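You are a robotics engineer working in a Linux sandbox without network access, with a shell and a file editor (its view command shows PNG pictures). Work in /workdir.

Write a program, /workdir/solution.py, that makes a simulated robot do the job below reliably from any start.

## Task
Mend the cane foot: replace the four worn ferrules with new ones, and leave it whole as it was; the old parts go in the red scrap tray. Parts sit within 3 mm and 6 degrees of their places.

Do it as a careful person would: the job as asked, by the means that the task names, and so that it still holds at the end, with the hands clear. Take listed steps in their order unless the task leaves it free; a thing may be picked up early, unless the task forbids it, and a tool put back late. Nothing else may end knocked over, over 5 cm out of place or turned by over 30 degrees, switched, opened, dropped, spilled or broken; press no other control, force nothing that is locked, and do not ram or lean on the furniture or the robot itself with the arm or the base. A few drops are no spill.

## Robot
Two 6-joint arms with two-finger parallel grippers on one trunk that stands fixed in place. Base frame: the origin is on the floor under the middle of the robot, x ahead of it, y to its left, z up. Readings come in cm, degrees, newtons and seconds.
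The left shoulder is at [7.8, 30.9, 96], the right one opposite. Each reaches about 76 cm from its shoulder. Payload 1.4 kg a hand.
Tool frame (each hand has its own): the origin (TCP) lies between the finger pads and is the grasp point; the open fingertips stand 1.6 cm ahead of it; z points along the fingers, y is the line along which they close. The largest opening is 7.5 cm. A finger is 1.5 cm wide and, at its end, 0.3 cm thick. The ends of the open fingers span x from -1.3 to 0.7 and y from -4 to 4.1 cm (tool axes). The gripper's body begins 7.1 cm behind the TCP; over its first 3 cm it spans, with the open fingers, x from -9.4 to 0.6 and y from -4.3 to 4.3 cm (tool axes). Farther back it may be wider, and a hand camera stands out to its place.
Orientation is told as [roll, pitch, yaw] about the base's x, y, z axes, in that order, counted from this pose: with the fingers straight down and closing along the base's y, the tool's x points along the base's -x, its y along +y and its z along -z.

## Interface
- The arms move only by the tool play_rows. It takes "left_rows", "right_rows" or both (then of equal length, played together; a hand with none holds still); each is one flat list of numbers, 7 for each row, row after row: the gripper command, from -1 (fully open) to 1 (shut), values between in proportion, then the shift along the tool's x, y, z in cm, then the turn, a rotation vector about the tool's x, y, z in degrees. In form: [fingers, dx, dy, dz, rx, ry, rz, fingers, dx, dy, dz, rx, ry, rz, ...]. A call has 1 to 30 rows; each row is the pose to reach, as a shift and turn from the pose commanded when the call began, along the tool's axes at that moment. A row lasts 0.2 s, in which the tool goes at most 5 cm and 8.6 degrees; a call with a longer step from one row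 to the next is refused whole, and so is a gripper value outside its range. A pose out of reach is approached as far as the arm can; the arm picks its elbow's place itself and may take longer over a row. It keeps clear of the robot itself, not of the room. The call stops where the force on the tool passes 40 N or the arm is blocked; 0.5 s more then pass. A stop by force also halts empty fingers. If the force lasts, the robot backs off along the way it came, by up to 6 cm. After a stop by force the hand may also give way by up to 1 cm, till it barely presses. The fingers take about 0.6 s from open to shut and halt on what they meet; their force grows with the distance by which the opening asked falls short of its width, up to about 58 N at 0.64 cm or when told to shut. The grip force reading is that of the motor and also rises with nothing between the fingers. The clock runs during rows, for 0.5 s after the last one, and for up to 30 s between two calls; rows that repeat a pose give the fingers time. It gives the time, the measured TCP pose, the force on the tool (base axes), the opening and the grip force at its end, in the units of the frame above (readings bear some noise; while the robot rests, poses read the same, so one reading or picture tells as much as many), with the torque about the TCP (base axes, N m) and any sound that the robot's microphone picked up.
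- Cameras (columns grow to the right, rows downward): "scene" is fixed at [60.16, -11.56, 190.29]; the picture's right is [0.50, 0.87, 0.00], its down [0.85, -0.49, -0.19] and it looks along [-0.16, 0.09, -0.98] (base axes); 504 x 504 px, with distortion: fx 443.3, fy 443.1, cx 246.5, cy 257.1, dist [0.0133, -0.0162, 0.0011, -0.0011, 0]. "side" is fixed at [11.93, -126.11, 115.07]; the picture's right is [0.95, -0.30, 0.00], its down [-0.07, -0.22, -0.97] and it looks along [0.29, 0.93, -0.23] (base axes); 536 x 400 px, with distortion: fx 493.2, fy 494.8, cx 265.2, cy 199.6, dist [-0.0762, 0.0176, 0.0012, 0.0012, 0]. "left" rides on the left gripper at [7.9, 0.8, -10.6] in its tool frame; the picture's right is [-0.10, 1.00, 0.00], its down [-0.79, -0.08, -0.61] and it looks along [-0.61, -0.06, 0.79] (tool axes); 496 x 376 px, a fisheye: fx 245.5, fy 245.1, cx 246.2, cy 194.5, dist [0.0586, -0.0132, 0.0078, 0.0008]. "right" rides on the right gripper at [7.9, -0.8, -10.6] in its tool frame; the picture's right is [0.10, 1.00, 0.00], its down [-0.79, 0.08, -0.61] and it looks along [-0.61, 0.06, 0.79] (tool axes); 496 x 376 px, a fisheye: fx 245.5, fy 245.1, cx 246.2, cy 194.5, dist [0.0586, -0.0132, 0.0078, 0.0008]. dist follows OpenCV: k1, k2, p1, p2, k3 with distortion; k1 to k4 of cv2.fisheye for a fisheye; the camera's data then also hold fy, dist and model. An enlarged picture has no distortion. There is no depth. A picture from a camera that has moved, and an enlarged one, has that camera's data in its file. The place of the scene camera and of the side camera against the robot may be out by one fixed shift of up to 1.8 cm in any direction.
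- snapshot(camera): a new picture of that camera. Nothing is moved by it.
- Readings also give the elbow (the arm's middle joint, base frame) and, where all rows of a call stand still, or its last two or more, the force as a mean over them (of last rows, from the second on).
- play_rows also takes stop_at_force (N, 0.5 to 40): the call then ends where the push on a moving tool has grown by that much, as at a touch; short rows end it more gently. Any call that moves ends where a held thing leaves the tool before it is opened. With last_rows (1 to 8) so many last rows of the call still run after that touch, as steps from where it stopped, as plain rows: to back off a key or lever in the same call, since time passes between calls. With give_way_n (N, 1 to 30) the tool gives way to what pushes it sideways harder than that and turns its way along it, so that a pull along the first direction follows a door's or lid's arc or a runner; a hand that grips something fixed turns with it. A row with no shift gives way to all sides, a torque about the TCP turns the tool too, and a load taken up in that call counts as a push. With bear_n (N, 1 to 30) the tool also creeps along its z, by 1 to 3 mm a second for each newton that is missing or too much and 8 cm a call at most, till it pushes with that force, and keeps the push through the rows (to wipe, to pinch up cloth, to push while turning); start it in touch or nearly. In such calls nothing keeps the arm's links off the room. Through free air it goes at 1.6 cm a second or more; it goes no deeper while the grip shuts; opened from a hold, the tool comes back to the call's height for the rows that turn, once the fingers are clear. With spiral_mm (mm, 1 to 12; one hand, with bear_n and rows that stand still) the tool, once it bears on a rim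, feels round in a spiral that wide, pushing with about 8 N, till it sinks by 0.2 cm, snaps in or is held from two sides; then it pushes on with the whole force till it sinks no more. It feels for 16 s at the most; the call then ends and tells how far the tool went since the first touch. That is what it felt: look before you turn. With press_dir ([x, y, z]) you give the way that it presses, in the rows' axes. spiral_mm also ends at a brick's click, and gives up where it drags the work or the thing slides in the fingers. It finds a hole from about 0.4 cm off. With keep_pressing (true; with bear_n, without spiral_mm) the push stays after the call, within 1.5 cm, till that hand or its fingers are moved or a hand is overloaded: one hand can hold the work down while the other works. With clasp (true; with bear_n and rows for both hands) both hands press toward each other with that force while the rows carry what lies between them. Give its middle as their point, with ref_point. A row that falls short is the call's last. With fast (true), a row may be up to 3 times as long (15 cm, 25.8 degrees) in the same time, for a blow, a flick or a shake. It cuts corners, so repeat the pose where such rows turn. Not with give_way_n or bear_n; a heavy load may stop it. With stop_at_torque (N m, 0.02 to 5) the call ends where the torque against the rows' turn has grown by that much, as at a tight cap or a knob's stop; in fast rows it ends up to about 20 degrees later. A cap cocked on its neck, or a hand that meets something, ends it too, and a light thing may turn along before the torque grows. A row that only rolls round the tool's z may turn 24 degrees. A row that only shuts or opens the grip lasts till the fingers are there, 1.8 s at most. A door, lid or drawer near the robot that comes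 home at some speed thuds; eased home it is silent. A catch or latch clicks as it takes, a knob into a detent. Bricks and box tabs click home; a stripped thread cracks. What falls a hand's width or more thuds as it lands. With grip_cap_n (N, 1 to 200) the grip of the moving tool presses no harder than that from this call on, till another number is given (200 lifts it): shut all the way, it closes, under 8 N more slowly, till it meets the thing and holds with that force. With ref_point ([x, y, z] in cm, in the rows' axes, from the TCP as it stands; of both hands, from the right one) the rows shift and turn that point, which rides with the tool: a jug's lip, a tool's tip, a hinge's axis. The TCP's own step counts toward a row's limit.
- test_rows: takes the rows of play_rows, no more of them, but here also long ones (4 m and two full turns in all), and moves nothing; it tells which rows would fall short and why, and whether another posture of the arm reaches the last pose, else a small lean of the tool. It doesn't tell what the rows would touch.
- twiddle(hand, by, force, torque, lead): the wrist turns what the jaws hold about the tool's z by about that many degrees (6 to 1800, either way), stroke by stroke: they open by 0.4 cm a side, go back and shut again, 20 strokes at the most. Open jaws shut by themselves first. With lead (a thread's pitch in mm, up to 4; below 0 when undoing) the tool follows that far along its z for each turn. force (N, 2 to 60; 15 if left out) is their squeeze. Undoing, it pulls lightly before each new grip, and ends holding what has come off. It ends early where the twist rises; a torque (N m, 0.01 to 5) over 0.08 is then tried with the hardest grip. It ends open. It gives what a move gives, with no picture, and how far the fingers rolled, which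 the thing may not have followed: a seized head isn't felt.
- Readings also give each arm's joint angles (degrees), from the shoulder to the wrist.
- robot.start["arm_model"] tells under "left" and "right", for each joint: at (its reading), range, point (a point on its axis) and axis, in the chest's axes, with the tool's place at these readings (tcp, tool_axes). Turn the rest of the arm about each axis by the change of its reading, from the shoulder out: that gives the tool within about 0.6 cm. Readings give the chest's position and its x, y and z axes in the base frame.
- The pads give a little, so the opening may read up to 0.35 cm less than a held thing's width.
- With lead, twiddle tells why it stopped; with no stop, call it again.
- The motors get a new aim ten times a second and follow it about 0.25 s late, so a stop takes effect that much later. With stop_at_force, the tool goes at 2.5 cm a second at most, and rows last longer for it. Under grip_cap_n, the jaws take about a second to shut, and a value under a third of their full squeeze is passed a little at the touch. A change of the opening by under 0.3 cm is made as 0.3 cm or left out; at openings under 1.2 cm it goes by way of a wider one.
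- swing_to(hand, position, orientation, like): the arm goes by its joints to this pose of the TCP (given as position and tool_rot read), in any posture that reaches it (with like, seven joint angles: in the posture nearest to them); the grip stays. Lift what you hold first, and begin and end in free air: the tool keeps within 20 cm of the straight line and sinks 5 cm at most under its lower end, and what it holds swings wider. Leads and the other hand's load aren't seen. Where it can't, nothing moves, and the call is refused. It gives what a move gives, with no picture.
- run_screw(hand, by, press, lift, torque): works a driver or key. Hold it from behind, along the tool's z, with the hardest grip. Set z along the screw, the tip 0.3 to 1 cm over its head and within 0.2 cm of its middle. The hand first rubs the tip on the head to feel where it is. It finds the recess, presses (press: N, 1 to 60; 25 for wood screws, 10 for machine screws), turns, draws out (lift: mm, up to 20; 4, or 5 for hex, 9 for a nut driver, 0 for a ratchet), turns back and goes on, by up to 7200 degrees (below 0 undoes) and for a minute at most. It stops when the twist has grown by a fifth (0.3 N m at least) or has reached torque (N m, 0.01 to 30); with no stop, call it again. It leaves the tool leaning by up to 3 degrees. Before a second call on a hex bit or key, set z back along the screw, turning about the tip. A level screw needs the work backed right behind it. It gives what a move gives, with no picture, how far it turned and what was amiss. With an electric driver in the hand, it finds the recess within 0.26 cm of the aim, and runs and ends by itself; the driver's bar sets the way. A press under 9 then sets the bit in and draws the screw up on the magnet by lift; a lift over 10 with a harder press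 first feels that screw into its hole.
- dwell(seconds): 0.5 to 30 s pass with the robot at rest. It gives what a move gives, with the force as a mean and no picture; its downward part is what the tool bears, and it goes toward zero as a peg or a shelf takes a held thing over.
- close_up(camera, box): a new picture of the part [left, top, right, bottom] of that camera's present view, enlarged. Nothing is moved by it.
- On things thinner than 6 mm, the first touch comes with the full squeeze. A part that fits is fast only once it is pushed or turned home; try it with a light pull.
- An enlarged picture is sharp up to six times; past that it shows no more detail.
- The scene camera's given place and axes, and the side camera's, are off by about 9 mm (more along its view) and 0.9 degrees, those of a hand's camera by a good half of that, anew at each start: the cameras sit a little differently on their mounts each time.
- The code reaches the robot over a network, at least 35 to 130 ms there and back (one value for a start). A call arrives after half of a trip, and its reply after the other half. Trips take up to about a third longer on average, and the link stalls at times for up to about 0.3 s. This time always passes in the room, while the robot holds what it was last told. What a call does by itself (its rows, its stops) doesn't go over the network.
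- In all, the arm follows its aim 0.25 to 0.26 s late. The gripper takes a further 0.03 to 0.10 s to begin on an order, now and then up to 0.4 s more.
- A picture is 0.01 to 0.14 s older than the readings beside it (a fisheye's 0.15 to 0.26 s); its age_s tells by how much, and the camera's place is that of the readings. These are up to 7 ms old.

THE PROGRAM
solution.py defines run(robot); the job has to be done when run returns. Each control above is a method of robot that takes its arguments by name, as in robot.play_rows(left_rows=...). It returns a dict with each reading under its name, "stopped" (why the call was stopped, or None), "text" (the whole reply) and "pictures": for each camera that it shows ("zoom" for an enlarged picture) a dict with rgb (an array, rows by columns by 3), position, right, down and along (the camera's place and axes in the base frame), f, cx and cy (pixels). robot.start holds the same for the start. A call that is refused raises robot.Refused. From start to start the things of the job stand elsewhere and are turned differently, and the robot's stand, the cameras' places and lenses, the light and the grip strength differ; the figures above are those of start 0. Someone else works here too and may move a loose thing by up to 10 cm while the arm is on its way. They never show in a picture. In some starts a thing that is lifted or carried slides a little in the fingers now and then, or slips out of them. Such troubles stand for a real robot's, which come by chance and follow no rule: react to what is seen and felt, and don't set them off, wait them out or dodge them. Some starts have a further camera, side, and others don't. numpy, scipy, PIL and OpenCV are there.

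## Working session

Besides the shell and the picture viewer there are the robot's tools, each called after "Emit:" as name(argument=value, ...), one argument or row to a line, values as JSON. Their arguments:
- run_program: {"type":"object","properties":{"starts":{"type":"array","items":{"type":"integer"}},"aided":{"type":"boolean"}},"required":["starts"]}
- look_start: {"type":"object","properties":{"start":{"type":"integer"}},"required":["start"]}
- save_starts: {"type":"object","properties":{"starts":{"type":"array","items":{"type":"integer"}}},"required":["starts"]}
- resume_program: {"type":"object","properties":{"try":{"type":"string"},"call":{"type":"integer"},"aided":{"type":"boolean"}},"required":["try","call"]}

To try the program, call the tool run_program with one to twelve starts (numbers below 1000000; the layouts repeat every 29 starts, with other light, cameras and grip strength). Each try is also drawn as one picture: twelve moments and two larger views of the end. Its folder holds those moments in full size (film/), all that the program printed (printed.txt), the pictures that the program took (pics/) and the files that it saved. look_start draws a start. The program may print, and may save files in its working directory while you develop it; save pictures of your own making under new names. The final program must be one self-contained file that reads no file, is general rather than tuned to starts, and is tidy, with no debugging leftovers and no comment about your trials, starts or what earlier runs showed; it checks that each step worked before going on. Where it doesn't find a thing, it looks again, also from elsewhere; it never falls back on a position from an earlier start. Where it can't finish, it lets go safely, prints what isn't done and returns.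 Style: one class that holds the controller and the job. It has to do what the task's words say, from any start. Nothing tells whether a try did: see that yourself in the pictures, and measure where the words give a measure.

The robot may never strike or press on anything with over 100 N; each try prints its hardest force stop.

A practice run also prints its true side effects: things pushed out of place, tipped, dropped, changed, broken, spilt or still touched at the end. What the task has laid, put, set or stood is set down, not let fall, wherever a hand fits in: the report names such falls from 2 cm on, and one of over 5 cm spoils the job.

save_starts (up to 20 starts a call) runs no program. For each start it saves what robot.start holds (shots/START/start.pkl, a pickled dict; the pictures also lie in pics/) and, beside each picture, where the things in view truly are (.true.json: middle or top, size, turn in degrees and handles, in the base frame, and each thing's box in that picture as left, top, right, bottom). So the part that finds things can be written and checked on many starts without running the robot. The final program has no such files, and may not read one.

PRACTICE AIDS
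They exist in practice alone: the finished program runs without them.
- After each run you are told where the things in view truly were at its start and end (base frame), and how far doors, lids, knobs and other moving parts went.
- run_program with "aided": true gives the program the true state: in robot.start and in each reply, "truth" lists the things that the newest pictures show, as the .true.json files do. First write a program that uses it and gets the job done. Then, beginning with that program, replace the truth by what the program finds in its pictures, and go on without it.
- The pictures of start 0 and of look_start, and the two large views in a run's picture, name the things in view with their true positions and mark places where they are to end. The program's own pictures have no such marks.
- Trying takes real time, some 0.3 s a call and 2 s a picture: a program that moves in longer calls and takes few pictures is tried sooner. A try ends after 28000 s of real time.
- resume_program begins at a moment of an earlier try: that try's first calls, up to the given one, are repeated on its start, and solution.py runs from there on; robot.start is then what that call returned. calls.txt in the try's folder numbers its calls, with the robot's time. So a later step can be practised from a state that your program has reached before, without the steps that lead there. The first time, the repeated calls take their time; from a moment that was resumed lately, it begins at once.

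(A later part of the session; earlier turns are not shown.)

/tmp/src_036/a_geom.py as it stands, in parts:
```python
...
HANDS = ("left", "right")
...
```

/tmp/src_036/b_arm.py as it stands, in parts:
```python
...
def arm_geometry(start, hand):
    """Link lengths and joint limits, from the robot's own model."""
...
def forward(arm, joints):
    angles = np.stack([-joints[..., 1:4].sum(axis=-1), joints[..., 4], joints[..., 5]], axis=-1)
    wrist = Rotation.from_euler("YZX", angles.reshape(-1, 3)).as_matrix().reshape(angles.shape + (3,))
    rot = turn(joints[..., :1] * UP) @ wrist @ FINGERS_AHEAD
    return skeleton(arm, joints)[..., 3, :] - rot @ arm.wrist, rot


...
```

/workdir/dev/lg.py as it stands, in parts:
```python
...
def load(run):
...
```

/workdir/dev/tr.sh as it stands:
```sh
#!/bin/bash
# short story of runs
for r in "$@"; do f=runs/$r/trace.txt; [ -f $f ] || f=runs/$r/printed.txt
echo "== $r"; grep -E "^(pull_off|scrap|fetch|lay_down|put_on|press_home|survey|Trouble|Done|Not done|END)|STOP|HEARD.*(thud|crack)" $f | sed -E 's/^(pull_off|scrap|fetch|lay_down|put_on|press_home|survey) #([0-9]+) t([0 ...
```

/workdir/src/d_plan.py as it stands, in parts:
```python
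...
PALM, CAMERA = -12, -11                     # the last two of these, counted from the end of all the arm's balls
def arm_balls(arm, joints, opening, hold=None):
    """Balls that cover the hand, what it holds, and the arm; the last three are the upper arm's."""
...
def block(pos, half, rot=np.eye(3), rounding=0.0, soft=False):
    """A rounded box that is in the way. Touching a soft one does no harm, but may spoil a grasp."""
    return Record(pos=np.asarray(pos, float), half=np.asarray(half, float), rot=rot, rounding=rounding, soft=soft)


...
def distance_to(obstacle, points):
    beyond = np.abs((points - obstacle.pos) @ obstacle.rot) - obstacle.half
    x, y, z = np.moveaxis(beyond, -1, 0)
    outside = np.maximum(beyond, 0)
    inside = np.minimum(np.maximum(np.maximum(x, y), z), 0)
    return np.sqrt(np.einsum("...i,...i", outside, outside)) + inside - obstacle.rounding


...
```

```bash
cd /workdir; dev/tr.sh 037_start{3049,3107,3136,3165,3147,3060,3078} | sed 's/Trouble: the left arm was/T:/g' | fold -w 220; for r in 3049 3107 3136 3165; do grep -B4 -A3 "STOP.*unable" runs/037_start$r/trace.txt | cut -c1-170; echo ====; done
```

```text
== 037_start3049
pull#13 scrap#15 pull#27 STOP 29 (left hand): the arm was blocked [] STOP 31 (left hand): the arm was blocked ['heard: pop'] scrap#32 pull#42 scrap#44 pull#54 scrap#56 survey#61 fetch#116 STOP 120 unable to reach a pose 
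[] T: unable to reach a pose survey#122 fetch#176 lay#182 fetch#187 put_on#193 press#213 Trouble: no ferrule is to be seen on a leg survey#216 press#271 fetch#280 put_on#286 press#301 fetch#310 STOP 314 unable to reach a
 pose [] T: unable to reach a pose survey#316 fetch#365 lay#371 fetch#375 put_on#382 press#394 survey#404 Not done: 1 new ferrules are not fitted, 0 worn ones are not in the tray. END calls 455 t 625 cpu 208 wall 1507 
== 037_start3107
pull#13 scrap#16 pull#27 scrap#29 pull#39 scrap#41 pull#51 scrap#53 survey#58 fetch#73 put_on#79 press#91 fetch#100 STOP 104 unable to reach a pose [] T: unable to reach a pose survey#106 fetch#121 put_on#127 press#140 f
etch#150 put_on#156 press#168 fetch#179 lay#185 fetch#189 put_on#196 press#208 STOP 216 (left hand): the arm was blocked ['heard: snap'] survey#218 Done: four new ferrules are fitted, and the worn ones are in the scrap t
ray. END calls 222 t 437 cpu 76 wall 939 
== 037_start3136
pull#13 scrap#15 pull#26 STOP 28 (left hand): the arm was blocked ['heard: pop'] scrap#29 pull#39 scrap#41 pull#52 scrap#54 survey#59 fetch#75 STOP 79 unable to reach a pose [] T: unable to reach a pose survey#81 fetch#9
8 lay#104 fetch#109 put_on#115 press#128 fetch#137 put_on#143 press#154 fetch#163 put_on#169 press#181 fetch#190 STOP 195 unable to reach a pose [] T: unable to reach a pose survey#197 fetch#243 lay#249 fetch#253 put_on#
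259 press#271 STOP 280 (left hand): the arm was blocked ['heard: snap'] survey#282 Done: four new ferrules are fitted, and the worn ones are in the scrap tray. END calls 286 t 519 cpu 120 wall 1137 
== 037_start3165
pull#13 scrap#15 pull#26 scrap#28 pull#38 scrap#40 pull#50 scrap#52 survey#57 fetch#64 STOP 68 unable to reach a pose [] T: unable to reach a pose survey#70 fetch#77 STOP 81 unable to reach a pose [] T: unable to reach a
 pose survey#83 fetch#90 put_on#96 press#109 Trouble: no ferrule is to be seen on a leg survey#112 press#118 fetch#127 put_on#133 press#144 fetch#153 STOP 157 unable to reach a pose [] T: unable to reach a pose survey#15
9 fetch#203 lay#209 fetch#213 put_on#220 press#232 fetch#242 lay#248 fetch#252 put_on#258 press#270 STOP 278 (left hand): the arm was blocked ['heard: snap'] survey#280 Done: four new ferrules are fitted, and the worn on
es are in the scrap tray. END calls 284 t 552 cpu 125 wall 1169 
== 037_start3147
pull#14 STOP 16 (left hand): the arm was blocked [] STOP 18 (left hand): the arm was blocked [] scrap#21 pull#32 scrap#34 survey#39 pull#58 scrap#60 lay#60 pull#69 scrap#71 lay#71 survey#75 fetch#92 scrap#103 survey#108 
fetch#125 scrap#133 lay#133 survey#138 STOP 140 unable to reach a pose [] T: unable to reach a pose STOP 144 unable to reach a pose [] survey#144 STOP 146 unable to reach a pose [] T: unable to reach a pose STOP 150 unab
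le to reach a pose [] survey#150 STOP 152 unable to reach a pose [] T: unable to reach a pose STOP 156 unable to reach a pose [] survey#156 STOP 158 unable to reach a pose [] T: unable to reach a pose STOP 162 unable to 
reach a pose [] survey#162 STOP 164 unable to reach a pose [] T: unable to reach a pose STOP 168 unable to reach a pose [] survey#168 STOP 170 unable to reach a pose [] T: unable to reach a pose STOP 174 unable to reach 
a pose [] survey#174 STOP 176 unable to reach a pose [] T: unable to reach a pose STOP 180 unable to reach a pose [] survey#180 STOP 182 unable to reach a pose [] T: unable to reach a pose STOP 186 unable to reach a pose
 [] survey#186 STOP 188 unable to reach a pose [] T: unable to reach a pose STOP 192 unable to reach a pose [] survey#192 STOP 194 unable to reach a pose [] T: unable to reach a pose STOP 198 unable to reach a pose [] su
rvey#198 STOP 200 unable to reach a pose [] T: unable to reach a pose STOP 204 unable to reach a pose [] survey#204 STOP 206 unable to reach a pose [] T: unable to reach a pose STOP 210 unable to reach a pose [] survey#2
10 STOP 212 unable to reach a pose [] T: unable to reach a pose STOP 216 unable to reach a pose [] survey#216 STOP 218 unable to reach a pose [] T: unable to reach a pose STOP 222 unable to reach a pose [] survey#222 STO
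P 224 unable to reach a pose [] T: unable to reach a pose STOP 228 unable to reach a pose [] Not done: 4 new ferrules are not fitted, 1 worn ones are not in the tray. END calls 231 t 331 cpu 45 wall 664 
== 037_start3060
pull#15 scrap#17 pull#28 STOP 30 (left hand): the arm was blocked [] scrap#32 lay#32 pull#42 scrap#45 survey#50 pull#68 scrap#70 lay#70 STOP 73 (left hand): the force on the tool passed its limit at 40 N (the readings ar
e from after the stop) [] survey#75 fetch#88 scrap#95 survey#100 fetch#114 scrap#122 survey#127 fetch#141 put_on#147 Trouble: the ferrule in the hand is not to be seen lay#160 survey#165 fetch#178 put_on#184 press#198 fe
tch#207 put_on#214 press#228 fetch#237 lay#243 fetch#248 put_on#254 press#279 STOP 288 (left hand): the arm was blocked ['heard: snap'] fetch#290 put_on#297 press#311 STOP 319 (left hand): the arm was blocked ['heard: sn
ap'] survey#321 Done: four new ferrules are fitted, and the worn ones are in the scrap tray. END calls 325 t 653 cpu 124 wall 1339 
== 037_start3078
pull#13 scrap#16 pull#27 scrap#29 pull#39 scrap#41 pull#52 scrap#54 survey#59 fetch#75 put_on#81 Trouble: a ferrule has shifted in the fingers lay#114 survey#118 fetch#135 put_on#141 press#153 fetch#162 lay#168 fetch#172
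 put_on#179 press#191 fetch#201 put_on#207 press#217 fetch#227 put_on#233 press#245 STOP 254 (left hand): the arm was blocked [] STOP 256 (left hand): the arm was blocked ['heard: snap'] survey#258 Done: four new ferrule
s are fitted, and the worn ones are in the scrap tray. END calls 261 t 499 cpu 81 wall 1061 
plan_pick #116 t147 [29.27 30.25 75.21] [40.57 20.12 84.13]
   -> left hold [0.6  0.   1.37] [-0.77 -0.   -0.64] cpu 6.1
    117 t160 l at [28.45 31.27 80.81] t -31 az 126 miss [-0.08  0.03 -0.25] F [0.8, 4.0, -2.6] w 7.46
      loose#118 0.85 at [28.64 29.52 74.05] d [-0.63 -0.73 -1.16] axis [-0.58  0.8   0.14]
      STOP 120 unable to reach a pose []
Trouble: the left arm was unable to reach a pose
recover #120 t162
    122 t165 l at [27.99 30.89 83.6 ] t -31 az 126 miss [ 0.06 -0.01  0.07] F [0.4, 0.7, -3.8] w 4.78 touch
--
plan_pick #310 t425 [29.27 30.25 75.21] [52.51  8.02 84.13]
   -> left hold [0.6  0.   1.37] [-0.77 -0.   -0.64] cpu 5.4
    311 t436 l at [28.24 31.31 80.88] t -31 az 127 miss [-0.29  0.07 -0.18] F [-1.1, 0.8, 2.9] w 7.46
      loose#312 0.84 at [28.56 29.41 73.96] d [-0.72 -0.84 -1.24] axis [-0.58  0.81  0.14]
      STOP 314 unable to reach a pose []
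Trouble: the left arm was unable to reach a pose
recover #314 t438
    316 t440 l at [28.23 31.18 84.23] t -31 az 127 miss [0.14 0.11 0.26] F [-1.0, -1.0, -3.2] w 4.78 touch
====
plan_pick #100 t176 [22.39 46.02 75.31] [49.07 28.76 84.23]
   -> left hold [-0.2  0.   0.9] [-0.1   0.99 -0.1 ] cpu 4.1
    101 t186 l at [22.15 45.84 81.08] t 0 az 107 miss [-0.34  0.   -0.13] F [-1.4, 0.9, 2.3] w 7.48
      loose#102 0.84 at [21.43 45.59 75.26] d [-0.96 -0.43 -0.06] axis [-0.97 -0.16  0.18]
      STOP 104 unable to reach a pose []
Trouble: the left arm was unable to reach a pose
recover #104 t189
    106 t191 l at [21.7 45.9 83.7] t 1 az 105 miss [ 0.17  0.12 -0.13] F [0.0, 0.7, -2.4] w 5.58 touch
====
plan_pick #75 t116 [29.19 30.3  75.32] [40.55 20.11 84.19]
   -> left hold [0.6  0.   1.37] [-0.77 -0.   -0.64] cpu 7.0
    76 t129 l at [28.31 31.26 80.99] t -29 az 127 miss [-0.14 -0.   -0.22] F [-0.9, 1.4, 2.5] w 7.47
      loose#77 0.85 at [28.56 29.54 74.15] d [-0.63 -0.76 -1.17] axis [-0.58  0.81  0.13]
      STOP 79 unable to reach a pose []
Trouble: the left arm was unable to reach a pose
recover #79 t132
    81 t134 l at [28.76 31.49 84.46] t -30 az 127 miss [0.51 0.33 0.42] F [1.4, 0.1, -3.0] w 4.77 touch
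--
plan_pick #190 t355 [29.19 30.3  75.32] [61.04 16.45 84.19]
   -> left hold [0.6  0.   1.37] [-0.77 -0.   -0.64] cpu 5.3
    192 t368 l at [28.14 31.29 80.92] t -30 az 127 miss [-0.31  0.03 -0.29] F [-0.1, -0.3, 3.3] w 7.47
      loose#193 0.85 at [28.6  29.65 74.11] d [-0.59 -0.65 -1.21] axis [-0.58  0.81  0.12]
      STOP 195 unable to reach a pose []
Trouble: the left arm was unable to reach a pose
recover #195 t371
    197 t373 l at [28.48 31.36 85.04] t -30 az 128 miss [0.28 0.12 0.34] F [-0.2, 1.3, -3.9] w 4.77 touch
====
plan_pick #64 t106 [29.3  30.47 75.19] [40.63 20.29 84.07]
   -> left hold [0.6  0.   1.37] [-0.77 -0.   -0.64] cpu 6.1
    65 t124 l at [28.2  31.32 80.65] t -30 az 127 miss [-0.37 -0.12 -0.41] F [0.6, -0.9, 3.9] w 7.45
      loose#66 0.80 at [28.53 29.58 74.21] d [-0.77 -0.89 -0.98] axis [-0.59  0.8   0.13]
      STOP 68 unable to reach a pose []
Trouble: the left arm was unable to reach a pose
recover #68 t127
    70 t129 l at [27.99 31.03 84.64] t -30 az 127 miss [ 0.02 -0.08  0.29] F [1.1, 0.1, -3.8] w 4.76 touch
--
plan_pick #77 t136 [22.44 46.48 75.2 ] [40.63 20.29 84.07]
   -> left hold [-0.2  0.   0.9] [-0.08  0.99 -0.11] cpu 4.4
    78 t152 l at [22.43 46.03 80.77] t 7 az 105 miss [-0.13 -0.16 -0.29] F [-0.4, 0.8, 3.2] w 7.45
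      loose#79 0.78 at [21.27 45.72 75.18] d [-1.16 -0.76 -0.02] axis [-0.97 -0.15  0.2 ]
      STOP 81 unable to reach a pose []
Trouble: the left arm was unable to reach a pose
recover #81 t154
    83 t157 l at [22.06 45.67 84.43] t 7 az 106 miss [-0.14 -0.21 -0.05] F [-0.4, 0.3, -3.6] w 5.57 touch
--
plan_pick #153 t294 [29.3  30.47 75.19] [52.56  8.18 84.07]
   -> left hold [0.6  0.   1.37] [-0.77 -0.   -0.64] cpu 5.5
    154 t306 l at [28.37 31.5  80.88] t -30 az 127 miss [-0.2   0.06 -0.19] F [0.4, 0.9, 3.7] w 7.51
      loose#155 0.80 at [28.51 29.53 74.22] d [-0.79 -0.94 -0.97] axis [-0.59  0.8   0.13]
      STOP 157 unable to reach a pose []
Trouble: the left arm was unable to reach a pose
recover #157 t309
    159 t311 l at [28.25 31.26 84.61] t -30 az 127 miss [0.09 0.02 0.23] F [0.5, -1.4, -3.7] w 4.81 touch
====
```

```bash
cd /workdir; python - <<'E'
import sys
sys.path.insert(0,'dev')
from lg import *
np.set_printoptions(suppress=True,precision=1,linewidth=200)
import pickle
d=pickle.load(open('shots/4/start.pkl','rb'))
arm=arm_geometry(d,'left');print(np.degrees(arm.limits))
plate=block(np.array(d['chest position'])+[3,0,-12],[11.3,41.5,2.2])
def show(run,a,b):
    V,F,P=load(run)
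    for e in P:
        if a<=e[1]<=b:
            pos,rot=forward(arm,e[3]); c,r=arm_balls(arm,e[3],4.8)
            print(run,e[1]); 
            for k in range(len(pos)): print('   ',pos[k],np.degrees(e[3][k]),'palm-plate %.1f'%distance_to(plate,c[k,PALM]),'cam-upper %.1f'%np.linalg.norm(c[k,-4:]-c[k,CAMERA],axis=1).min()) if k%2==0 or k==len(pos)-1 else 0
            r=e[5]; print('  ->',r['left_position'],r['left_tool_rot'],np.degrees(e[4]),r['stopped'])
show('037_start3049',117,120);show('037_start3107',101,104);show('037_start3147',138,146)
E
ls runs/037_start3049; sed -n 117,122p runs/037_start3049/calls.txt | cut -c1-400
```

```text
[[-173.   -28.  -161.3 -101.7  -88.  -118. ]
 [ 148.   178.    11.7   74.3   88.   118. ]]
037_start3049 117
    [34.3 52.5 98.8] [ 39.7  66.2 -59.4 -90.1  -1.4  -5.2] palm-plate 31.5 cam-upper 16.9
    [35.2 49.4 94.7] [ 39.1  68.8 -73.1 -80.1  -6.6 -19.5] palm-plate 28.4 cam-upper 18.7
    [35.4 46.1 91. ] [ 38.6  71.4 -86.6 -70.1 -11.6 -33.5] palm-plate 25.0 cam-upper 21.1
    [34.8 42.6 87.7] [  38.    74.  -100.   -60.2  -16.6  -47.5] palm-plate 21.4 cam-upper 22.2
    [33.5 38.9 85. ] [  37.5   76.6 -113.4  -50.4  -21.6  -61.4] palm-plate 17.9 cam-upper 22.9
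    [31.6 35.2 82.9] [  37.    79.1 -126.7  -40.6  -26.6  -75.2] palm-plate 14.7 cam-upper 23.0
    [29.2 31.9 81.5] [  36.6   81.4 -138.6  -31.9  -31.1  -87.6] palm-plate 11.6 cam-upper 22.0
    [28.6 31.1 81.3] [  36.5   81.9 -141.2  -29.9  -32.   -90.3] palm-plate 10.8 cam-upper 21.7
  -> [28.45, 31.27, 80.81] [0.0, 31.0, 126.5] [  36.5   80.8 -140.9  -29.9  -31.   -89.9] None
037_start3049 120
    [28.4 31.  80.8] [  36.5   80.6 -141.7  -28.6  -32.   -89.9] palm-plate 10.7 cam-upper 21.5
    [27.8 30.7 79.5] [  36.7   77.  -142.9  -25.   -31.9  -89. ] palm-plate 10.1 cam-upper 21.1
    [27.6 30.3 78.6] [  36.2   74.1 -143.6  -21.9  -32.3  -89.6] palm-plate 10.0 cam-upper 21.2
    [27.6 30.1 78.3] [  35.9   72.8 -143.8  -20.5  -32.5  -90. ] palm-plate 10.1 cam-upper 21.2
  -> [27.97, 30.91, 79.53] [0.5, 31.2, 126.7] [  36.7   77.4 -142.5  -25.4  -31.2  -89.7] None
037_start3107 101
    [40.6 20.6 93.2] [-16.2  72.9 -81.1 -68.7   2.3  -1. ] palm-plate 31.6 cam-upper 19.9
    [39.6 23.1 94.3] [-12.5  75.4 -81.8 -71.8   1.8  -0.7] palm-plate 31.2 cam-upper 18.8
    [37.9 30.5 96.7] [  0.5  82.2 -84.6 -74.5   1.   -0.4] palm-plate 30.9 cam-upper 17.3
    [34.3 37.4 98.8] [ 14.2  89.3 -87.6 -77.4   0.6  -0.1] palm-plate 29.0 cam-upper 15.8
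    [ 28.9  42.7 100.6] [ 28.7  96.9 -90.7 -80.5   0.2   0.2] palm-plate 26.3 cam-upper 14.2
    [ 22.8  45.8 102. ] [ 43.2 104.4 -93.8 -83.6  -0.2   0.5] palm-plate 24.5 cam-upper 12.8
    [ 19.1  46.7 102.6] [ 51.9 109.  -95.6 -85.4  -0.4   0.7] palm-plate 23.9 cam-upper 12.0
    [20.7 47.9 98.5] [ 51.9 102.2 -99.9 -78.5   0.7  -9.8] palm-plate 21.2 cam-upper 12.2
    [22.  48.2 93.4] [  51.9   95.5 -105.7  -70.6    1.2  -22.5] palm-plate 17.9 cam-upper 13.9
    [22.6 47.8 88.4] [  51.9   88.8 -111.5  -62.7    1.6  -35.3] palm-plate 14.7 cam-upper 16.3
    [22.5 46.7 83.5] [  51.9   82.  -117.3  -54.8    2.   -48.1] palm-plate 12.0 cam-upper 18.2
    [22.1 45.8 80.7] [  51.9   78.  -120.8  -50.1    2.3  -55.8] palm-plate 10.7 cam-upper 19.5
    [22.1 45.8 80.7] [  51.9   78.  -120.8  -50.1    2.3  -55.8] palm-plate 10.7 cam-upper 19.5
  -> [22.15, 45.84, 81.08] [2.9, -0.2, 107.3] [  52.3   78.9 -120.7  -50.5    1.8  -55.1] None
037_start3107 104
    [21.7 45.7 80.3] [  52.1   77.4 -121.2  -49.6    2.8  -54.4] palm-plate 10.4 cam-upper 19.1
    [20.9 45.6 79.7] [  52.4   76.4 -121.9  -48.7    3.9  -51.9] palm-plate 10.1 cam-upper 18.5
    [21.6 45.1 78.8] [  51.4   74.5 -122.6  -46.1    2.4  -53.7] palm-plate 10.1 cam-upper 19.1
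    [21.6 45.1 78.8] [  51.4   74.5 -122.6  -46.1    2.4  -53.7] palm-plate 10.1 cam-upper 19.1
  -> [21.49, 45.75, 79.85] [4.5, -0.4, 105.1] [  52.3   76.5 -121.5  -48.4    3.   -52.9] None
037_start3147 138
    [37.3 76.7 77.9] [  69.    29.6  -63.4  -33.8  -33.1 -112.7] palm-plate 39.2 cam-upper 34.4
    [37.5 76.8 82.8] [  69.1   35.2  -63.1  -38.5  -34.3 -112.8] palm-plate 39.3 cam-upper 34.3
    [37.5 76.8 85.8] [  69.1   38.5  -62.1  -42.5  -34.3 -112.8] palm-plate 39.3 cam-upper 34.4
    [37.5 76.8 85.8] [  69.1   38.5  -62.1  -42.5  -34.3 -112.8] palm-plate 39.3 cam-upper 34.4
  -> [21.56, 45.93, 102.81] [0.6, -18.8, 46.0] [  68.9   36.8  -65.4  -39.7  -34.  -114. ] None
037_start3147 140
    [ 21.3  45.8 105.3] [ 45.3 105.8 -87.  -90.7   0.9  -0.8] palm-plate 26.9 cam-upper 12.5
    [ 21.1  45.5 109.9] [ 45.3 103.8 -74.5 -99.7   0.9  -0.8] palm-plate 31.0 cam-upper 12.4
    [ 23.6  41.8 109.7] [ 33.5 104.6 -75.4 -99.7   0.5  -0.5] palm-plate 31.3 cam-upper 12.2
    [ 25.7  36.9 109.7] [ 19.2 105.5 -76.1 -99.7   0.2  -0.2] palm-plate 32.2 cam-upper 12.1
    [ 26.7  31.7 109.7] [  4.7 105.6 -76.3 -99.7   0.   -0. ] palm-plate 32.6 cam-upper 12.1
    [ 26.4  26.5 109.6] [ -9.8 105.7 -76.4 -99.7  -0.1   0.2] palm-plate 32.5 cam-upper 12.1
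    [ 24.8  21.5 109.6] [-24.2 105.8 -76.6 -99.7  -0.3   0.3] palm-plate 31.7 cam-upper 12.1
    [ 22.4  17.4 109.6] [-37.3 105.9 -76.7 -99.7  -0.5   0.5] palm-plate 30.7 cam-upper 12.1
    [ 21.9  16.4 107.1] [-40.2 107.1 -83.7 -94.7  -0.5   0.5] palm-plate 28.1 cam-upper 12.1
    [ 22.4  16.  102.5] [-40.2 109.  -95.9 -84.4  -0.5   0.5] palm-plate 24.1 cam-upper 12.0
    [ 22.4  16.  102.5] [-40.2 109.  -95.9 -84.4  -0.5   0.5] palm-plate 24.1 cam-upper 12.0
  -> [21.82, 16.48, 107.76] [-0.7, -18.1, -40.8] [-39.8 106.2 -81.3 -96.8  -1.    0.9] None
037_start3147 144
    [37.7 77.3 86.6] [  69.    38.6  -60.3  -43.8  -34.  -113. ] palm-plate 39.8 cam-upper 34.5
    [37.7 77.3 90.7] [  69.    42.2  -57.3  -49.9  -34.  -112.9] palm-plate 40.1 cam-upper 34.5
    [37.7 77.3 90.7] [  69.    42.2  -57.3  -49.9  -34.  -112.9] palm-plate 40.1 cam-upper 34.5
  -> [21.81, 16.47, 107.76] [-0.7, -18.1, -40.9] [  68.9   36.9  -63.   -41.4  -34.  -113.7] None
037_start3147 146
    [ 22.1  16.4 105.9] [-39.8 107.8 -87.1 -92.   -0.8   0.8] palm-plate 27.1 cam-upper 12.2
    [ 22.5  16.2 102.5] [-39.8 109.  -95.9 -84.4  -0.2   0.1] palm-plate 24.1 cam-upper 12.0
    [ 22.5  16.1 102.5] [-40.1 109.  -95.9 -84.4  -0.2   0.1] palm-plate 24.1 cam-upper 12.0
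  -> [21.81, 16.47, 107.75] [-0.7, -18.1, -40.9] [-39.9 106.2 -81.3 -96.8  -1.    1. ] None
calls.txt
film
film.png
log.pkl
pics
printed.txt
solution.py
trace.txt
117 159.6 s play_rows
118 159.7 s close_up
119 161.7 s play_rows
120 162.5 s swing_to
121 163.3 s swing_to
122 164.6 s play_rows
```

```bash
cd /workdir; awk '/^survey #108/,/^survey #150/' runs/037_start3147/trace.txt | grep -v "loose#" | cut -c1-260; grep -B8 -A12 "limit at 40" runs/037_start3060/trace.txt | cut -c1-200
```

```text
survey #108 t194
    109 t198 l at [ 22.18  15.86 102.61] t 18 az -42 miss [-0.39 -0.19  0.04] F [-2.4, 3.3, -4.6] w 4.16
    110 t202 r at [ 25.23 -40.97 104.1 ] t 21 az -30 miss [ 0.5  -0.12  1.53] F [2.5, -0.7, 2.1] w 4.24
      tray#111 namespace(pos=array([68.83, -0.43, 73.75]), yaw=np.float64(0.7991142226137372), share=0.8884826325411335)
    123 t216 l at [ 21.58  45.83 102.77] t 19 az 46 miss [0.28 0.53 0.2 ] F [0.1, -2.8, -2.4] w 4.16
      tray#124 namespace(pos=array([68.8 , -0.47, 73.75]), yaw=np.float64(0.7980244011847699), share=0.8905109489051095)
   loose [([29.0, 39.7, 75.2], 'new'), ([11.9, 64.8, 75.3], 'new'), ([26.2, 25.8, 75.2], 'new'), ([36.4, 22.6, 75.2], 'new'), ([66.4, -0.4, 75.8], 'worn'), ([63.3, -2.9, 75.8], 'worn'), ([68.5, -5.5, 75.8], 'worn'), ([30.6, 27.9, 75.8], 'worn')] tray [68.83 -0
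fetch #125 t216 [30.64 27.88 75.77]
plan_pick #125 t216 [30.64 27.88 75.77]
   -> right hold [0.54 0.   1.44] [-0.71 -0.   -0.71] cpu 2.0
    126 t226 r at [29.59 26.89 81.53] t 45 az 54 miss [-0.65 -0.46 -0.63] F [-0.6, 0.6, 2.3] w 7.5
    128 t229 r at [30.8  27.67 81.42] t 47 az 53 miss [ 0.14 -0.32  0.05] F [-1.4, -1.6, 3.5] w 4.8
    129 t231 r at [30.54 27.7  80.94] t 47 az 54 miss [-0.12 -0.29 -0.43] F [-1.7, -3.7, 2.4] w 4.8
    130 t234 r at [30.63 27.81 81.22] t 47 az 53 miss [-0.03 -0.18 -0.15] F [-1.9, -3.5, 2.2] w 4.8
    131 t236 r at [30.72 28.23 78.71] t 48 az 53 miss [0.06 0.24 0.34] F [-0.6, -0.8, 2.9] w 4.8 touch
    133 t240 r at [30.79 28.01 82.43] t 47 az 53 miss [ 0.04 -0.18 -1.16] F [-0.7, 1.7, -3.2] w 3.04
scrap #133 t240
lay_down #133 t240
    135 t252 r at [36.85 15.63 78.94] t -37 az 179 miss [ 0.15  0.05 -0.09] F [-2.7, -8.2, 2.4] w 2.72
    136 t254 r at [37.15 15.69 77.08] t -39 az 179 miss [0.45 0.11 1.25] F [-3.3, -7.9, 5.8] w 2.86 touch
    138 t257 r at [37.22 15.76 82.87] t -39 az 179 miss [ 0.11  0.01 -0.31] F [0.0, -2.1, -3.0] w 4.14
survey #138 t257
      STOP 140 unable to reach a pose []
Trouble: the left arm was unable to reach a pose
recover #140 t262
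      STOP 144 unable to reach a pose []
    144 t265 r at [37.43 16.44 83.93] t -39 az 179 miss [-0.04 -0.06 -3.98] F [-1.1, -4.4, -1.1] w 4.14 touch
survey #144 t265
      STOP 146 unable to reach a pose []
Trouble: the left arm was unable to reach a pose
recover #146 t267
      STOP 150 unable to reach a pose []
    150 t269 r at [37.44 16.47 83.97] t -39 az 179 miss [ 0.    0.01 -3.99] F [-1.0, -3.8, -0.5] w 4.14 touch
survey #150 t269
    67 t119 l at [40.07 13.07 85.43] t 11 az -30 miss [0.12 0.06 0.05] F [0.7, 0.6, 3.1] w 4.8 touch
pull_off #68 t120 [40.27 12.79 84.25] [-0.11  0.    1.27]
      HEARD 69 None ['heard: pop']
    69 t122 l at [41.89 11.88 89.11] t 17 az -30 miss [-0.04 -0.04 -0.21] F [1.5, 0.1, 2.6] w 3.07 touch
    70 t124 l at [40.1  12.91 91.28] t 11 az -30 miss [ 0.02 -0.1  -0.16] F [-4.8, 1.5, -0.3] w 3.07 touch
scrap #70 t124
lay_down #70 t124
    71 t129 l at [36.82 16.36 80.69] t 14 az -63 miss [-1.01  0.28  0.57] F [-4.1, 1.4, 9.6] w 3.07
      STOP 73 stopped in row 4 (left hand): the force on the tool passed its limit at 40 N (the readings are from after the stop); the commanded pose is now the measured one []
    73 t131 l at [37.48 16.46 77.32] t 14 az -62 miss [-0.35  0.38  0.4 ] F [-5.1, 2.5, 2.1] w 3.07 touch
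    75 t134 l at [37.79 16.35 82.95] t 14 az -62 miss [ 0.15 -0.09 -0.38] F [0.4, 0.1, -3.2] w 4.17
survey #75 t134
    76 t137 l at [ 22.63  15.89 103.03] t 19 az -41 miss [ 0.05 -0.19  0.47] F [2.4, -0.6, 3.0] w 4.17
      tray#77 namespace(pos=array([68.46, -0.98, 73.85]), yaw=np.float64(0.7787863479208258), share=0.8956043956043956)
      loose#78 0.93 at [13.48 65.24 74.8 ] d [ 0.14  0.24 -0.54] axis [-0.95 -0.28  0.14]
      loose#79 0.95 at [29.89 39.94 74.87] d [ 0.22  0.28 -0.47] axis [-0.56 -0.81  0.15]
      loose#80 0.94 at [36.77 22.56 75.31] d [-0.23 -0.44 -0.04] axis [0.03 0.99 0.13]
      loose#80 0.86 at [41.03 23.9  75.08] d [-0.31 -0.43 -0.27] axis [-0.02 -0.01  1.  ]
      loose#80 0.86 at [37.79 16.47 75.16] d [ 0.12 -0.53 -0.18] axis [-0.01  0.    1.  ]
      loose#81 0.93 at [63.45 -1.03 75.52] d [ 0.78 -0.03  0.18] axis [-0.99  0.05  0.15]
      loose#81 0.91 at [62.53 -3.87 75.38] d [ 0.53 -0.2   0.03] axis [-0.01  0.    1.  ]
```

```bash
cd /workdir; python - <<'E'
import sys,glob,pickle
sys.path.insert(0,'dev')
from lg import *
np.set_printoptions(suppress=True,precision=1,linewidth=200)
d=pickle.load(open('shots/4/start.pkl','rb'))
arms={h:arm_geometry(d,h) for h in HANDS}
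plate=block(np.array(d['chest position'])+[3,0,-12],[11.3,41.5,2.2])
rows=[]
for f in sorted(glob.glob('runs/03[5-7]*/log.pkl')+glob.glob('runs/026*/log.pkl')):
    L=pickle.load(open(f,'rb'))
    for e in L:
        if e[0]!='play': continue
        arm=arms[e[2]];c,r=arm_balls(arm,e[3],4.8);g=distance_to(plate,c[:,PALM]);k=np.argmin(g)
        if g[k]<11.3:
            c2,_=arm_balls(arm,e[4][None],4.8);p,R=forward(arm,e[3][-1]);q,S=forward(arm,e[4])
            rows.append((g[k],f.split('/')[1],e[1],p,round(float(np.degrees(np.arcsin(-R[2,0])))),round(float(np.degrees(np.arctan2(-R[0,1],R[1,1])))),round(float(distance_to(plate,c2[0,PALM])),1),(q-p).round(1),c[k,PALM].round(1),e[5]['stopped']))
for r in sorted(rows,key=lambda r:r[0])[:45]: print('%.1f'%r[0],*r[1:])
E
awk '/^survey #404/,0' runs/037_start3049/trace.txt | cut -c1-130 | head -70
```

```text
8.9 026_start33 77 [26.2 30.  78. ] -19 127 9.2 [0.3 0.2 0.3] [23.2 34.4 81. ] None
9.1 026_start33 74 [26.4 29.7 74.2] -20 126 9.5 [0.5 0.9 4.7] [23.2 34.1 80.1] None
9.2 026_start33 73 [26.6 29.9 77.3] -20 126 9.7 [0.5 0.8 1.8] [23.5 34.8 81.1] None
9.3 026_start33 244 [26.6 29.7 74.3] -20 126 10.2 [0.6 1.1 1.7] [23.4 34.3 79.9] None
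9.3 026_start33 72 [26.8 30.2 77.6] -20 126 10.0 [0.6 0.7 1.9] [23.6 35.  81.4] None
9.3 026_start33 242 [26.8 30.2 77.6] -20 126 10.1 [0.7 0.8 1.8] [23.6 35.  81.5] None
9.4 026_start33 78 [26.7 30.2 82.1] -20 126 9.1 [-0.3 -0.1 -0.3] [23.7 34.6 83.5] None
9.4 026_start44 441 [26.  27.4 81.3] -37 114 10.5 [ 0.3 -0.2 -0. ] [23.7 32.9 82.5] None
9.5 026_start44 848 [26.1 27.4 81.3] -37 114 11.4 [1.3 0.5 0.1] [23.8 32.9 82.5] None
9.5 026_start33 243 [26.7 30.  77.3] -20 126 9.9 [0.6 1.  1.7] [23.7 34.4 80.3] None
9.5 037_start3165 81 [21.4 44.8 78.6] 6 103 10.6 [0.8 1.1 1.9] [20.4 48.8 84.6] None
9.5 035_start131 185 [25.9 26.9 80.8] -33 111 9.8 [0.2 0.2 0.1] [23.8 32.4 82.5] None
9.5 037_start3060 208 [26.  27.1 80.9] -38 111 9.7 [0.2 0.4 0. ] [23.8 32.6 82. ] None
9.5 037_start3089 151 [26.  27.  80.9] -33 112 9.9 [0.3 0.4 0.2] [23.8 32.4 82.6] None
9.7 035_start131 187 [26.4 26.5 79. ] -35 113 10.1 [0.2 0.4 0. ] [24.  32.5 82.1] None
9.7 037_start3060 210 [26.4 26.2 79.2] -37 113 9.8 [0.  0.2 0.1] [24.  32.6 82. ] None
9.7 026_start33 241 [27.4 30.4 78.2] -21 127 10.5 [0.7 0.5 1.9] [24.  35.4 81.9] None
9.7 037_start3089 153 [26.4 26.3 78.9] -35 112 10.0 [0.1 0.5 0.1] [24.  32.4 82.1] None
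9.7 035_start62 101 [21.5 45.2 78.8] 7 104 10.5 [0.9 0.6 2. ] [20.4 49.1 84.8] None
9.7 026_start33 92 [21.3 44.8 74.3] 6 101 10.2 [0.3 0.8 2. ] [21.1 48.5 81.8] None
9.8 026_start33 90 [21.3 45.1 77.7] 7 103 10.2 [0.2 0.7 2. ] [21.1 48.6 82.7] None
9.8 026_start33 71 [27.5 30.4 78.2] -21 127 10.6 [0.6 0.4 1.9] [24.1 35.5 81.9] None
9.8 037_start3165 68 [27.5 30.  78.2] -33 127 10.2 [0.5 1.1 2.2] [24.  35.3 80.8] None
9.8 026_start33 89 [21.6 45.  77.9] 6 103 10.4 [0.6 0.4 1.8] [20.6 49.  85.2] None
9.8 037_start3165 157 [27.5 30.  78.3] -33 127 10.4 [0.7 1.3 2.1] [24.1 35.3 80.9] None
9.8 026_start33 91 [21.4 45.  77.4] 6 102 10.2 [0.1 0.7 2. ] [21.2 48.5 82.4] None
9.8 035_start102 276 [26.4 26.5 78.8] -34 114 10.1 [0.3 0.6 1.3] [24.1 32.5 81.3] None
9.9 026_start33 79 [ 22.8  15.6 102.5] 19 -41 23.9 [ 0.1  0.1 -0.4] [24.2 35.1 85.7] None
9.9 035_start131 188 [27.2 27.  76.1] -35 113 11.0 [-0.3  0.1 -0. ] [24. 32. 80.] None
9.9 037_start3078 78 [27.7 30.3 78.4] -36 127 10.1 [ 0.1  0.4 -0.1] [24.2 35.7 80.8] None
10.0 026_start33 93 [21.3 44.8 74.3] 6 101 10.1 [0.2 0.8 1.9] [21.1 48.3 79.3] None
10.0 037_start3060 211 [26.5 26.4 79.2] -36 113 10.0 [0.  0.2 0. ] [24.2 31.9 80.6] None
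10.0 037_start3049 179 [21.4 45.2 78.4] -1 102 10.7 [0.2 0.4 0.4] [20.5 49.3 84. ] None
10.0 035_start102 273 [26.6 26.9 81.4] -34 112 9.9 [-0.2 -0.  -0.2] [24.3 32.4 83. ] None
10.0 037_start3049 120 [27.6 30.1 78.3] -32 126 10.2 [0.3 0.9 1.2] [24.3 35.3 81. ] None
10.0 037_start3049 314 [27.6 29.9 78.3] -33 126 10.3 [0.5 1.2 1.7] [24.3 35.1 80.9] None
10.0 037_start3060 212 [27.4 27.  76.3] -36 113 11.2 [-0.3  0.1  0. ] [24.2 31.9 80. ] None
10.0 037_start3136 195 [27.7 30.2 78.3] -34 126 10.4 [0.5 1.  2.4] [24.3 35.6 80.9] None
10.0 037_start3136 79 [27.7 30.2 78.4] -33 126 10.4 [0.5 0.9 1.6] [24.3 35.6 81. ] None
10.1 037_start3107 104 [21.6 45.1 78.8] -1 105 10.5 [-0.2  0.7  1.1] [20.4 49.5 84.3] None
10.1 037_start3089 154 [26.5 26.3 79. ] -35 112 10.2 [0.1 0.5 0. ] [24.3 31.8 80.4] None
10.1 035_start91 228 [27.7 30.  78.2] -34 126 10.4 [0.3 0.4 0.2] [24.3 35.3 80.6] None
10.1 037_start3078 79 [28.4 30.9 75.6] -36 126 11.4 [-0.2  0.1 -0.1] [24.1 35.1 79.3] None
10.1 037_start3089 155 [27.5 26.9 76.1] -35 113 11.4 [-0.3  0.1  0. ] [24.2 31.8 79.8] None
10.1 037_start3136 101 [21.7 45.  78.6] -1 102 10.7 [-0.   0.5  0.4] [20.8 49.3 84.2] None
survey #404 t577
    405 t581 l at [ 21.28  45.28 102.85] t 19 az 45 miss [-0.05 -0.03  0.27] F [3.3, 0.9, 3.6] w 5.05
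      tray#406 namespace(pos=array([56.36, 32.08, 73.73]), yaw=np.float64(2.7042997780184446), share=0.7942238267148014)
      loose#407 0.66 at [10.01 58.72 75.59] d [-0.33  0.72  0.36] axis [-0.05  0.01 -1.  ]
      loose#408 0.98 at [55.66 28.22 75.28] d [0.33 0.22 0.05] axis [-0.01 -0.02  1.  ]
      loose#408 0.97 at [59.37 32.54 75.34] d [0.04 0.21 0.11] axis [-0.01 -0.02  1.  ]
      loose#409 0.44 at [13.49 48.38 75.16] d [-0.84 -0.29 -0.07] axis [ 0.97 -0.21  0.15]
      loose#410 0.97 at [62.11 28.24 75.28] d [0.44 0.24 0.05] axis [-0.01 -0.02  1.  ]
      loose#411 0.81 at [52.9  36.41 75.63] d [0.56 1.08 0.4 ] axis [-0.01 -0.02  1.  ]
      loose#412 0.41 at [70.41 37.68 75.38] d [-0.25  1.01  0.15] axis [ 0.68 -0.72  0.14]
      loose#413 0.40 at [62.27 46.08 75.52] d [-0.39  1.08  0.29] axis [ 0.68 -0.72  0.14]
      loose#414 0.39 at [47.34 61.91 75.35] d [ 1.34 -0.09  0.12] axis [ 0.73 -0.67  0.13]
      loose#415 0.64 at [55.65 10.61 74.74] d [-0.68 -1.72 -0.49] axis [ 0.07  0.05 -1.  ]
      loose#416 0.47 at [73.28 34.57 75.5 ] d [-0.05  1.23  0.27] axis [ 0.7 -0.7  0.1]
      loose#417 0.35 at [ 64.74 -13.53  75.23] d [ 0.07 -0.2   0.01] axis [-0.98  0.13  0.15]
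    418 t593 l at [ 22.77  15.92 102.38] t 17 az -41 miss [ 0.16 -0.14 -0.2 ] F [-0.2, 1.7, -1.2] w 5.05
      tray#419 namespace(pos=array([56.24, 32.02, 73.73]), yaw=np.float64(2.705476697193431), share=0.7902350813743219)
      loose#420 0.41 at [70.34 37.66 75.49] d [-0.33  1.    0.26] axis [ 0.68 -0.72  0.14]
      loose#421 0.25 at [26.24 99.37 75.48] d [-0.09  0.37  0.25] axis [-0.73 -0.67  0.13]
      loose#422 0.41 at [64.05 44.49 75.19] d [ 1.38 -0.51 -0.04] axis [-0.48  0.84 -0.26]
      loose#423 0.65 at [55.33 11.47 74.82] d [-1.   -0.87 -0.41] axis [ 0.04 -0.78  0.62]
      loose#424 0.39 at [47.34 61.93 75.35] d [ 1.34 -0.07  0.12] axis [ 0.73 -0.68  0.13]
      loose#425 0.45 at [73.29 34.58 75.48] d [-0.04  1.25  0.25] axis [-0.68  0.73  0.11]
      loose#426 0.38 at [11.53 84.49 75.6 ] d [0.86 0.82 0.37] axis [0.67 0.73 0.13]
      loose#427 0.35 at [ 64.65 -13.54  75.31] d [ 0.32 -0.54  0.08] axis [-0.98  0.14  0.13]
    428 t602 l at [ 26.87  35.66 102.79] t 19 az 16 miss [-0.07  0.06  0.21] F [2.8, -1.1, 1.8] w 5.05
      tray#429 namespace(pos=array([56.27, 32.11, 73.73]), yaw=np.float64(2.7012100759843563), share=0.7927927927927928)
      loose#430 0.47 at [14.28 47.78 74.89] d [-0.05 -0.89 -0.34] axis [-0.01  0.85  0.53]
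      loose#431 0.41 at [70.33 37.68 75.48] d [-0.33  1.01  0.25] axis [ 0.68 -0.72  0.15]
      loose#432 0.25 at [26.24 99.4  75.5 ] d [-0.09  0.4   0.27] axis [-0.74 -0.66  0.14]
      loose#433 0.42 at [64.06 44.49 75.18] d [ 1.39 -0.51 -0.05] axis [-0.5   0.83 -0.24]
      loose#434 0.63 at [55.63 10.62 74.82] d [-0.7  -1.71 -0.41] axis [ 0.07  0.03 -1.  ]
      loose#435 0.37 at [47.33 61.91 75.3 ] d [ 1.33 -0.09  0.08] axis [ 0.69 -0.71  0.13]
      loose#436 0.45 at [73.28 34.59 75.49] d [-0.05  1.25  0.26] axis [-0.68  0.72  0.12]
      loose#437 0.36 at [ 64.73 -13.53  75.33] d [ 0.39 -0.19  0.1 ] axis [-0.98  0.14  0.14]
    438 t610 l at [33.07  6.61 99.44] t 5 az -41 miss [-0.52 -0.24 -0.29] F [-4.9, 5.6, -3.7] w 5.05
      loose#440 0.48 at [52.47 -0.53 75.68] d [ 0.47 -0.2   0.46] axis [ 0.59 -0.8   0.14]
      loose#440 0.37 at [50.09  1.22 75.35] d [ 0.09 -0.45  0.12] axis [ 0.81 -0.57  0.13]
    441 t614 l at [41.84 30.23 99.66] t 5 az 1 miss [-0.17  0.24 -0.07] F [-7.6, -0.3, -4.2] w 5.05
      loose#443 0.43 at [47.2  63.63 75.34] d [ 1.54 -0.37  0.11] axis [-0.66  0.74  0.13]
      loose#444 0.40 at [52.61 41.69 75.52] d [ 0.94 -0.64  0.29] axis [-0.97  0.18  0.14]
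      loose#445 0.41 at [32.16 -6.54 74.92] d [-1.17  0.46 -0.31] axis [ 0.02 -0.99  0.14]
      loose#446 0.47 at [63.2  44.56 75.41] d [ 0.87 -0.77  0.18] axis [-0.63  0.77  0.14]
      loose#447 0.49 at [45.3  23.72 74.74] d [ 0.3  -0.61 -0.49] axis [ 0.63 -0.65  0.43]
    448 t620 l at [ 33.54  53.46 100.36] t 7 az 40 miss [-0.05  0.33  0.63] F [-5.4, -4.4, -3.3] w 5.05
      loose#450 0.55 at [42.89 23.61 75.44] d [ 0.22 -0.72  0.21] axis [-0.02 -0.    1.  ]
      loose#451 0.43 at [60.45 43.28 75.71] d [ 0.12 -1.05  0.48] axis [ 0.67 -0.73  0.15]
      loose#452 0.44 at [45.11 61.22 75.42] d [ 1.45 -0.78  0.19] axis [-0.65  0.75  0.12]
      loose#453 0.30 at [51.61 56.05 75.05] d [-0.39  0.05 -0.18] axis [-0.72 -0.68  0.14]
      loose#454 0.29 at [56.23 48.29 75.53] d [0.56 0.29 0.3 ] axis [ 0.69 -0.71  0.13]
   loose [([55.5, 28.0, 75.8], 'worn'), ([59.2, 32.4, 75.8], 'worn'), ([62.0, 28.1, 75.8], 'worn'), ([52.9, 36.3, 75.8], 'worn')] 
    455 t625 l at [ 21.35  45.07 102.74] t 18 az 45 miss [ 0.02 -0.24  0.16] F [3.7, 1.1, 4.0] w 5.05
Not done: 1 new ferrules are not fitted, 0 worn ones are not in the tray.
END calls 455 t 625 cpu 208 wall 1507
```

```bash
cd /workdir; python dev/lg.py 4 330 037_start3049 406 407 -407 419 429 449 415 423; for r in 3020 3078 3107 3136 3165; do grep -E "loose#.*at \[ ?(8|9|10)\.[0-9]+ +5" runs/037_start$r/trace.txt | head -3 | cut -c1-120; done;  grep -E "loose#.*at \[ ?(8|9|10)\.[0-9]+ +5" runs/037_start3049/trace.txt | cut -c1-120
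```

```text
      loose#62 0.94 at [ 8.72 57.73 75.76] d [ 0.05 -0.27  0.43] axis [ 0.86 -0.18  0.47]
      loose#164 0.84 at [ 8.53 56.75 76.5 ] d [-0.19 -0.95  0.67] axis [ 0.84 -0.22  0.49]
      loose#64 0.82 at [10.48 57.63 75.19] d [-0.18 -0.71 -0.13] axis [-0.04  0.    1.  ]
      loose#122 0.94 at [ 9.67 58.05 75.51] d [-0.33 -0.28  0.19] axis [ 0.83 -0.2   0.51]
      loose#229 0.86 at [ 8.53 56.91 76.52] d [-1.03 -0.55 -0.55] axis [ 0.84 -0.21  0.5 ]
      loose#73 0.93 at [ 9.21 57.51 75.33] d [-0.12 -0.15 -0.01] axis [ 0.83 -0.2   0.53]
      loose#121 0.93 at [ 9.22 57.53 75.31] d [-0.12 -0.14 -0.02] axis [ 0.82 -0.21  0.54]
      loose#152 0.85 at [ 8.54 56.88 76.65] d [-0.82 -0.26  0.72] axis [ 0.84 -0.22  0.5 ]
      loose#62 0.95 at [ 9.26 57.85 75.51] d [-0.41 -0.15  0.22] axis [ 0.83 -0.19  0.52]
      loose#84 0.95 at [ 9.27 57.88 75.41] d [-0.4  -0.12  0.12] axis [ 0.85 -0.19  0.5 ]
      loose#165 0.84 at [ 8.58 56.79 76.51] d [-0.67 -0.96  0.69] axis [ 0.84 -0.21  0.5 ]
      loose#60 0.97 at [ 9.38 58.03 75.23] d [-0.28  0.03  0.06] axis [ 0.85 -0.19  0.5 ]
      loose#73 0.97 at [ 9.39 58.04 75.2 ] d [-0.28  0.04  0.03] axis [ 0.85 -0.19  0.5 ]
      loose#86 0.97 at [ 9.38 58.04 75.17] d [-0.29  0.04  0.  ] axis [ 0.86 -0.19  0.48]
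      loose#67 0.67 at [10.04 58.63 75.74] d [-0.3   0.96  0.51] axis [-0.05  0.02 -1.  ]
      loose#127 0.68 at [10.02 58.72 75.59] d [-0.32  0.72  0.36] axis [-0.06  0.01 -1.  ]
      loose#234 0.69 at [10.11 58.53 75.51] d [-0.23  0.53  0.28] axis [ 0.08 -0.83  0.55]
      loose#244 0.65 at [10.02 58.71 75.61] d [-0.31  0.71  0.38] axis [-0.06  0.02 -1.  ]
      loose#320 0.65 at [10.04 58.7  75.62] d [-0.63  0.7   0.39] axis [-0.06  0.02 -1.  ]
      loose#407 0.66 at [10.01 58.72 75.59] d [-0.33  0.72  0.36] axis [-0.05  0.01 -1.  ]
```

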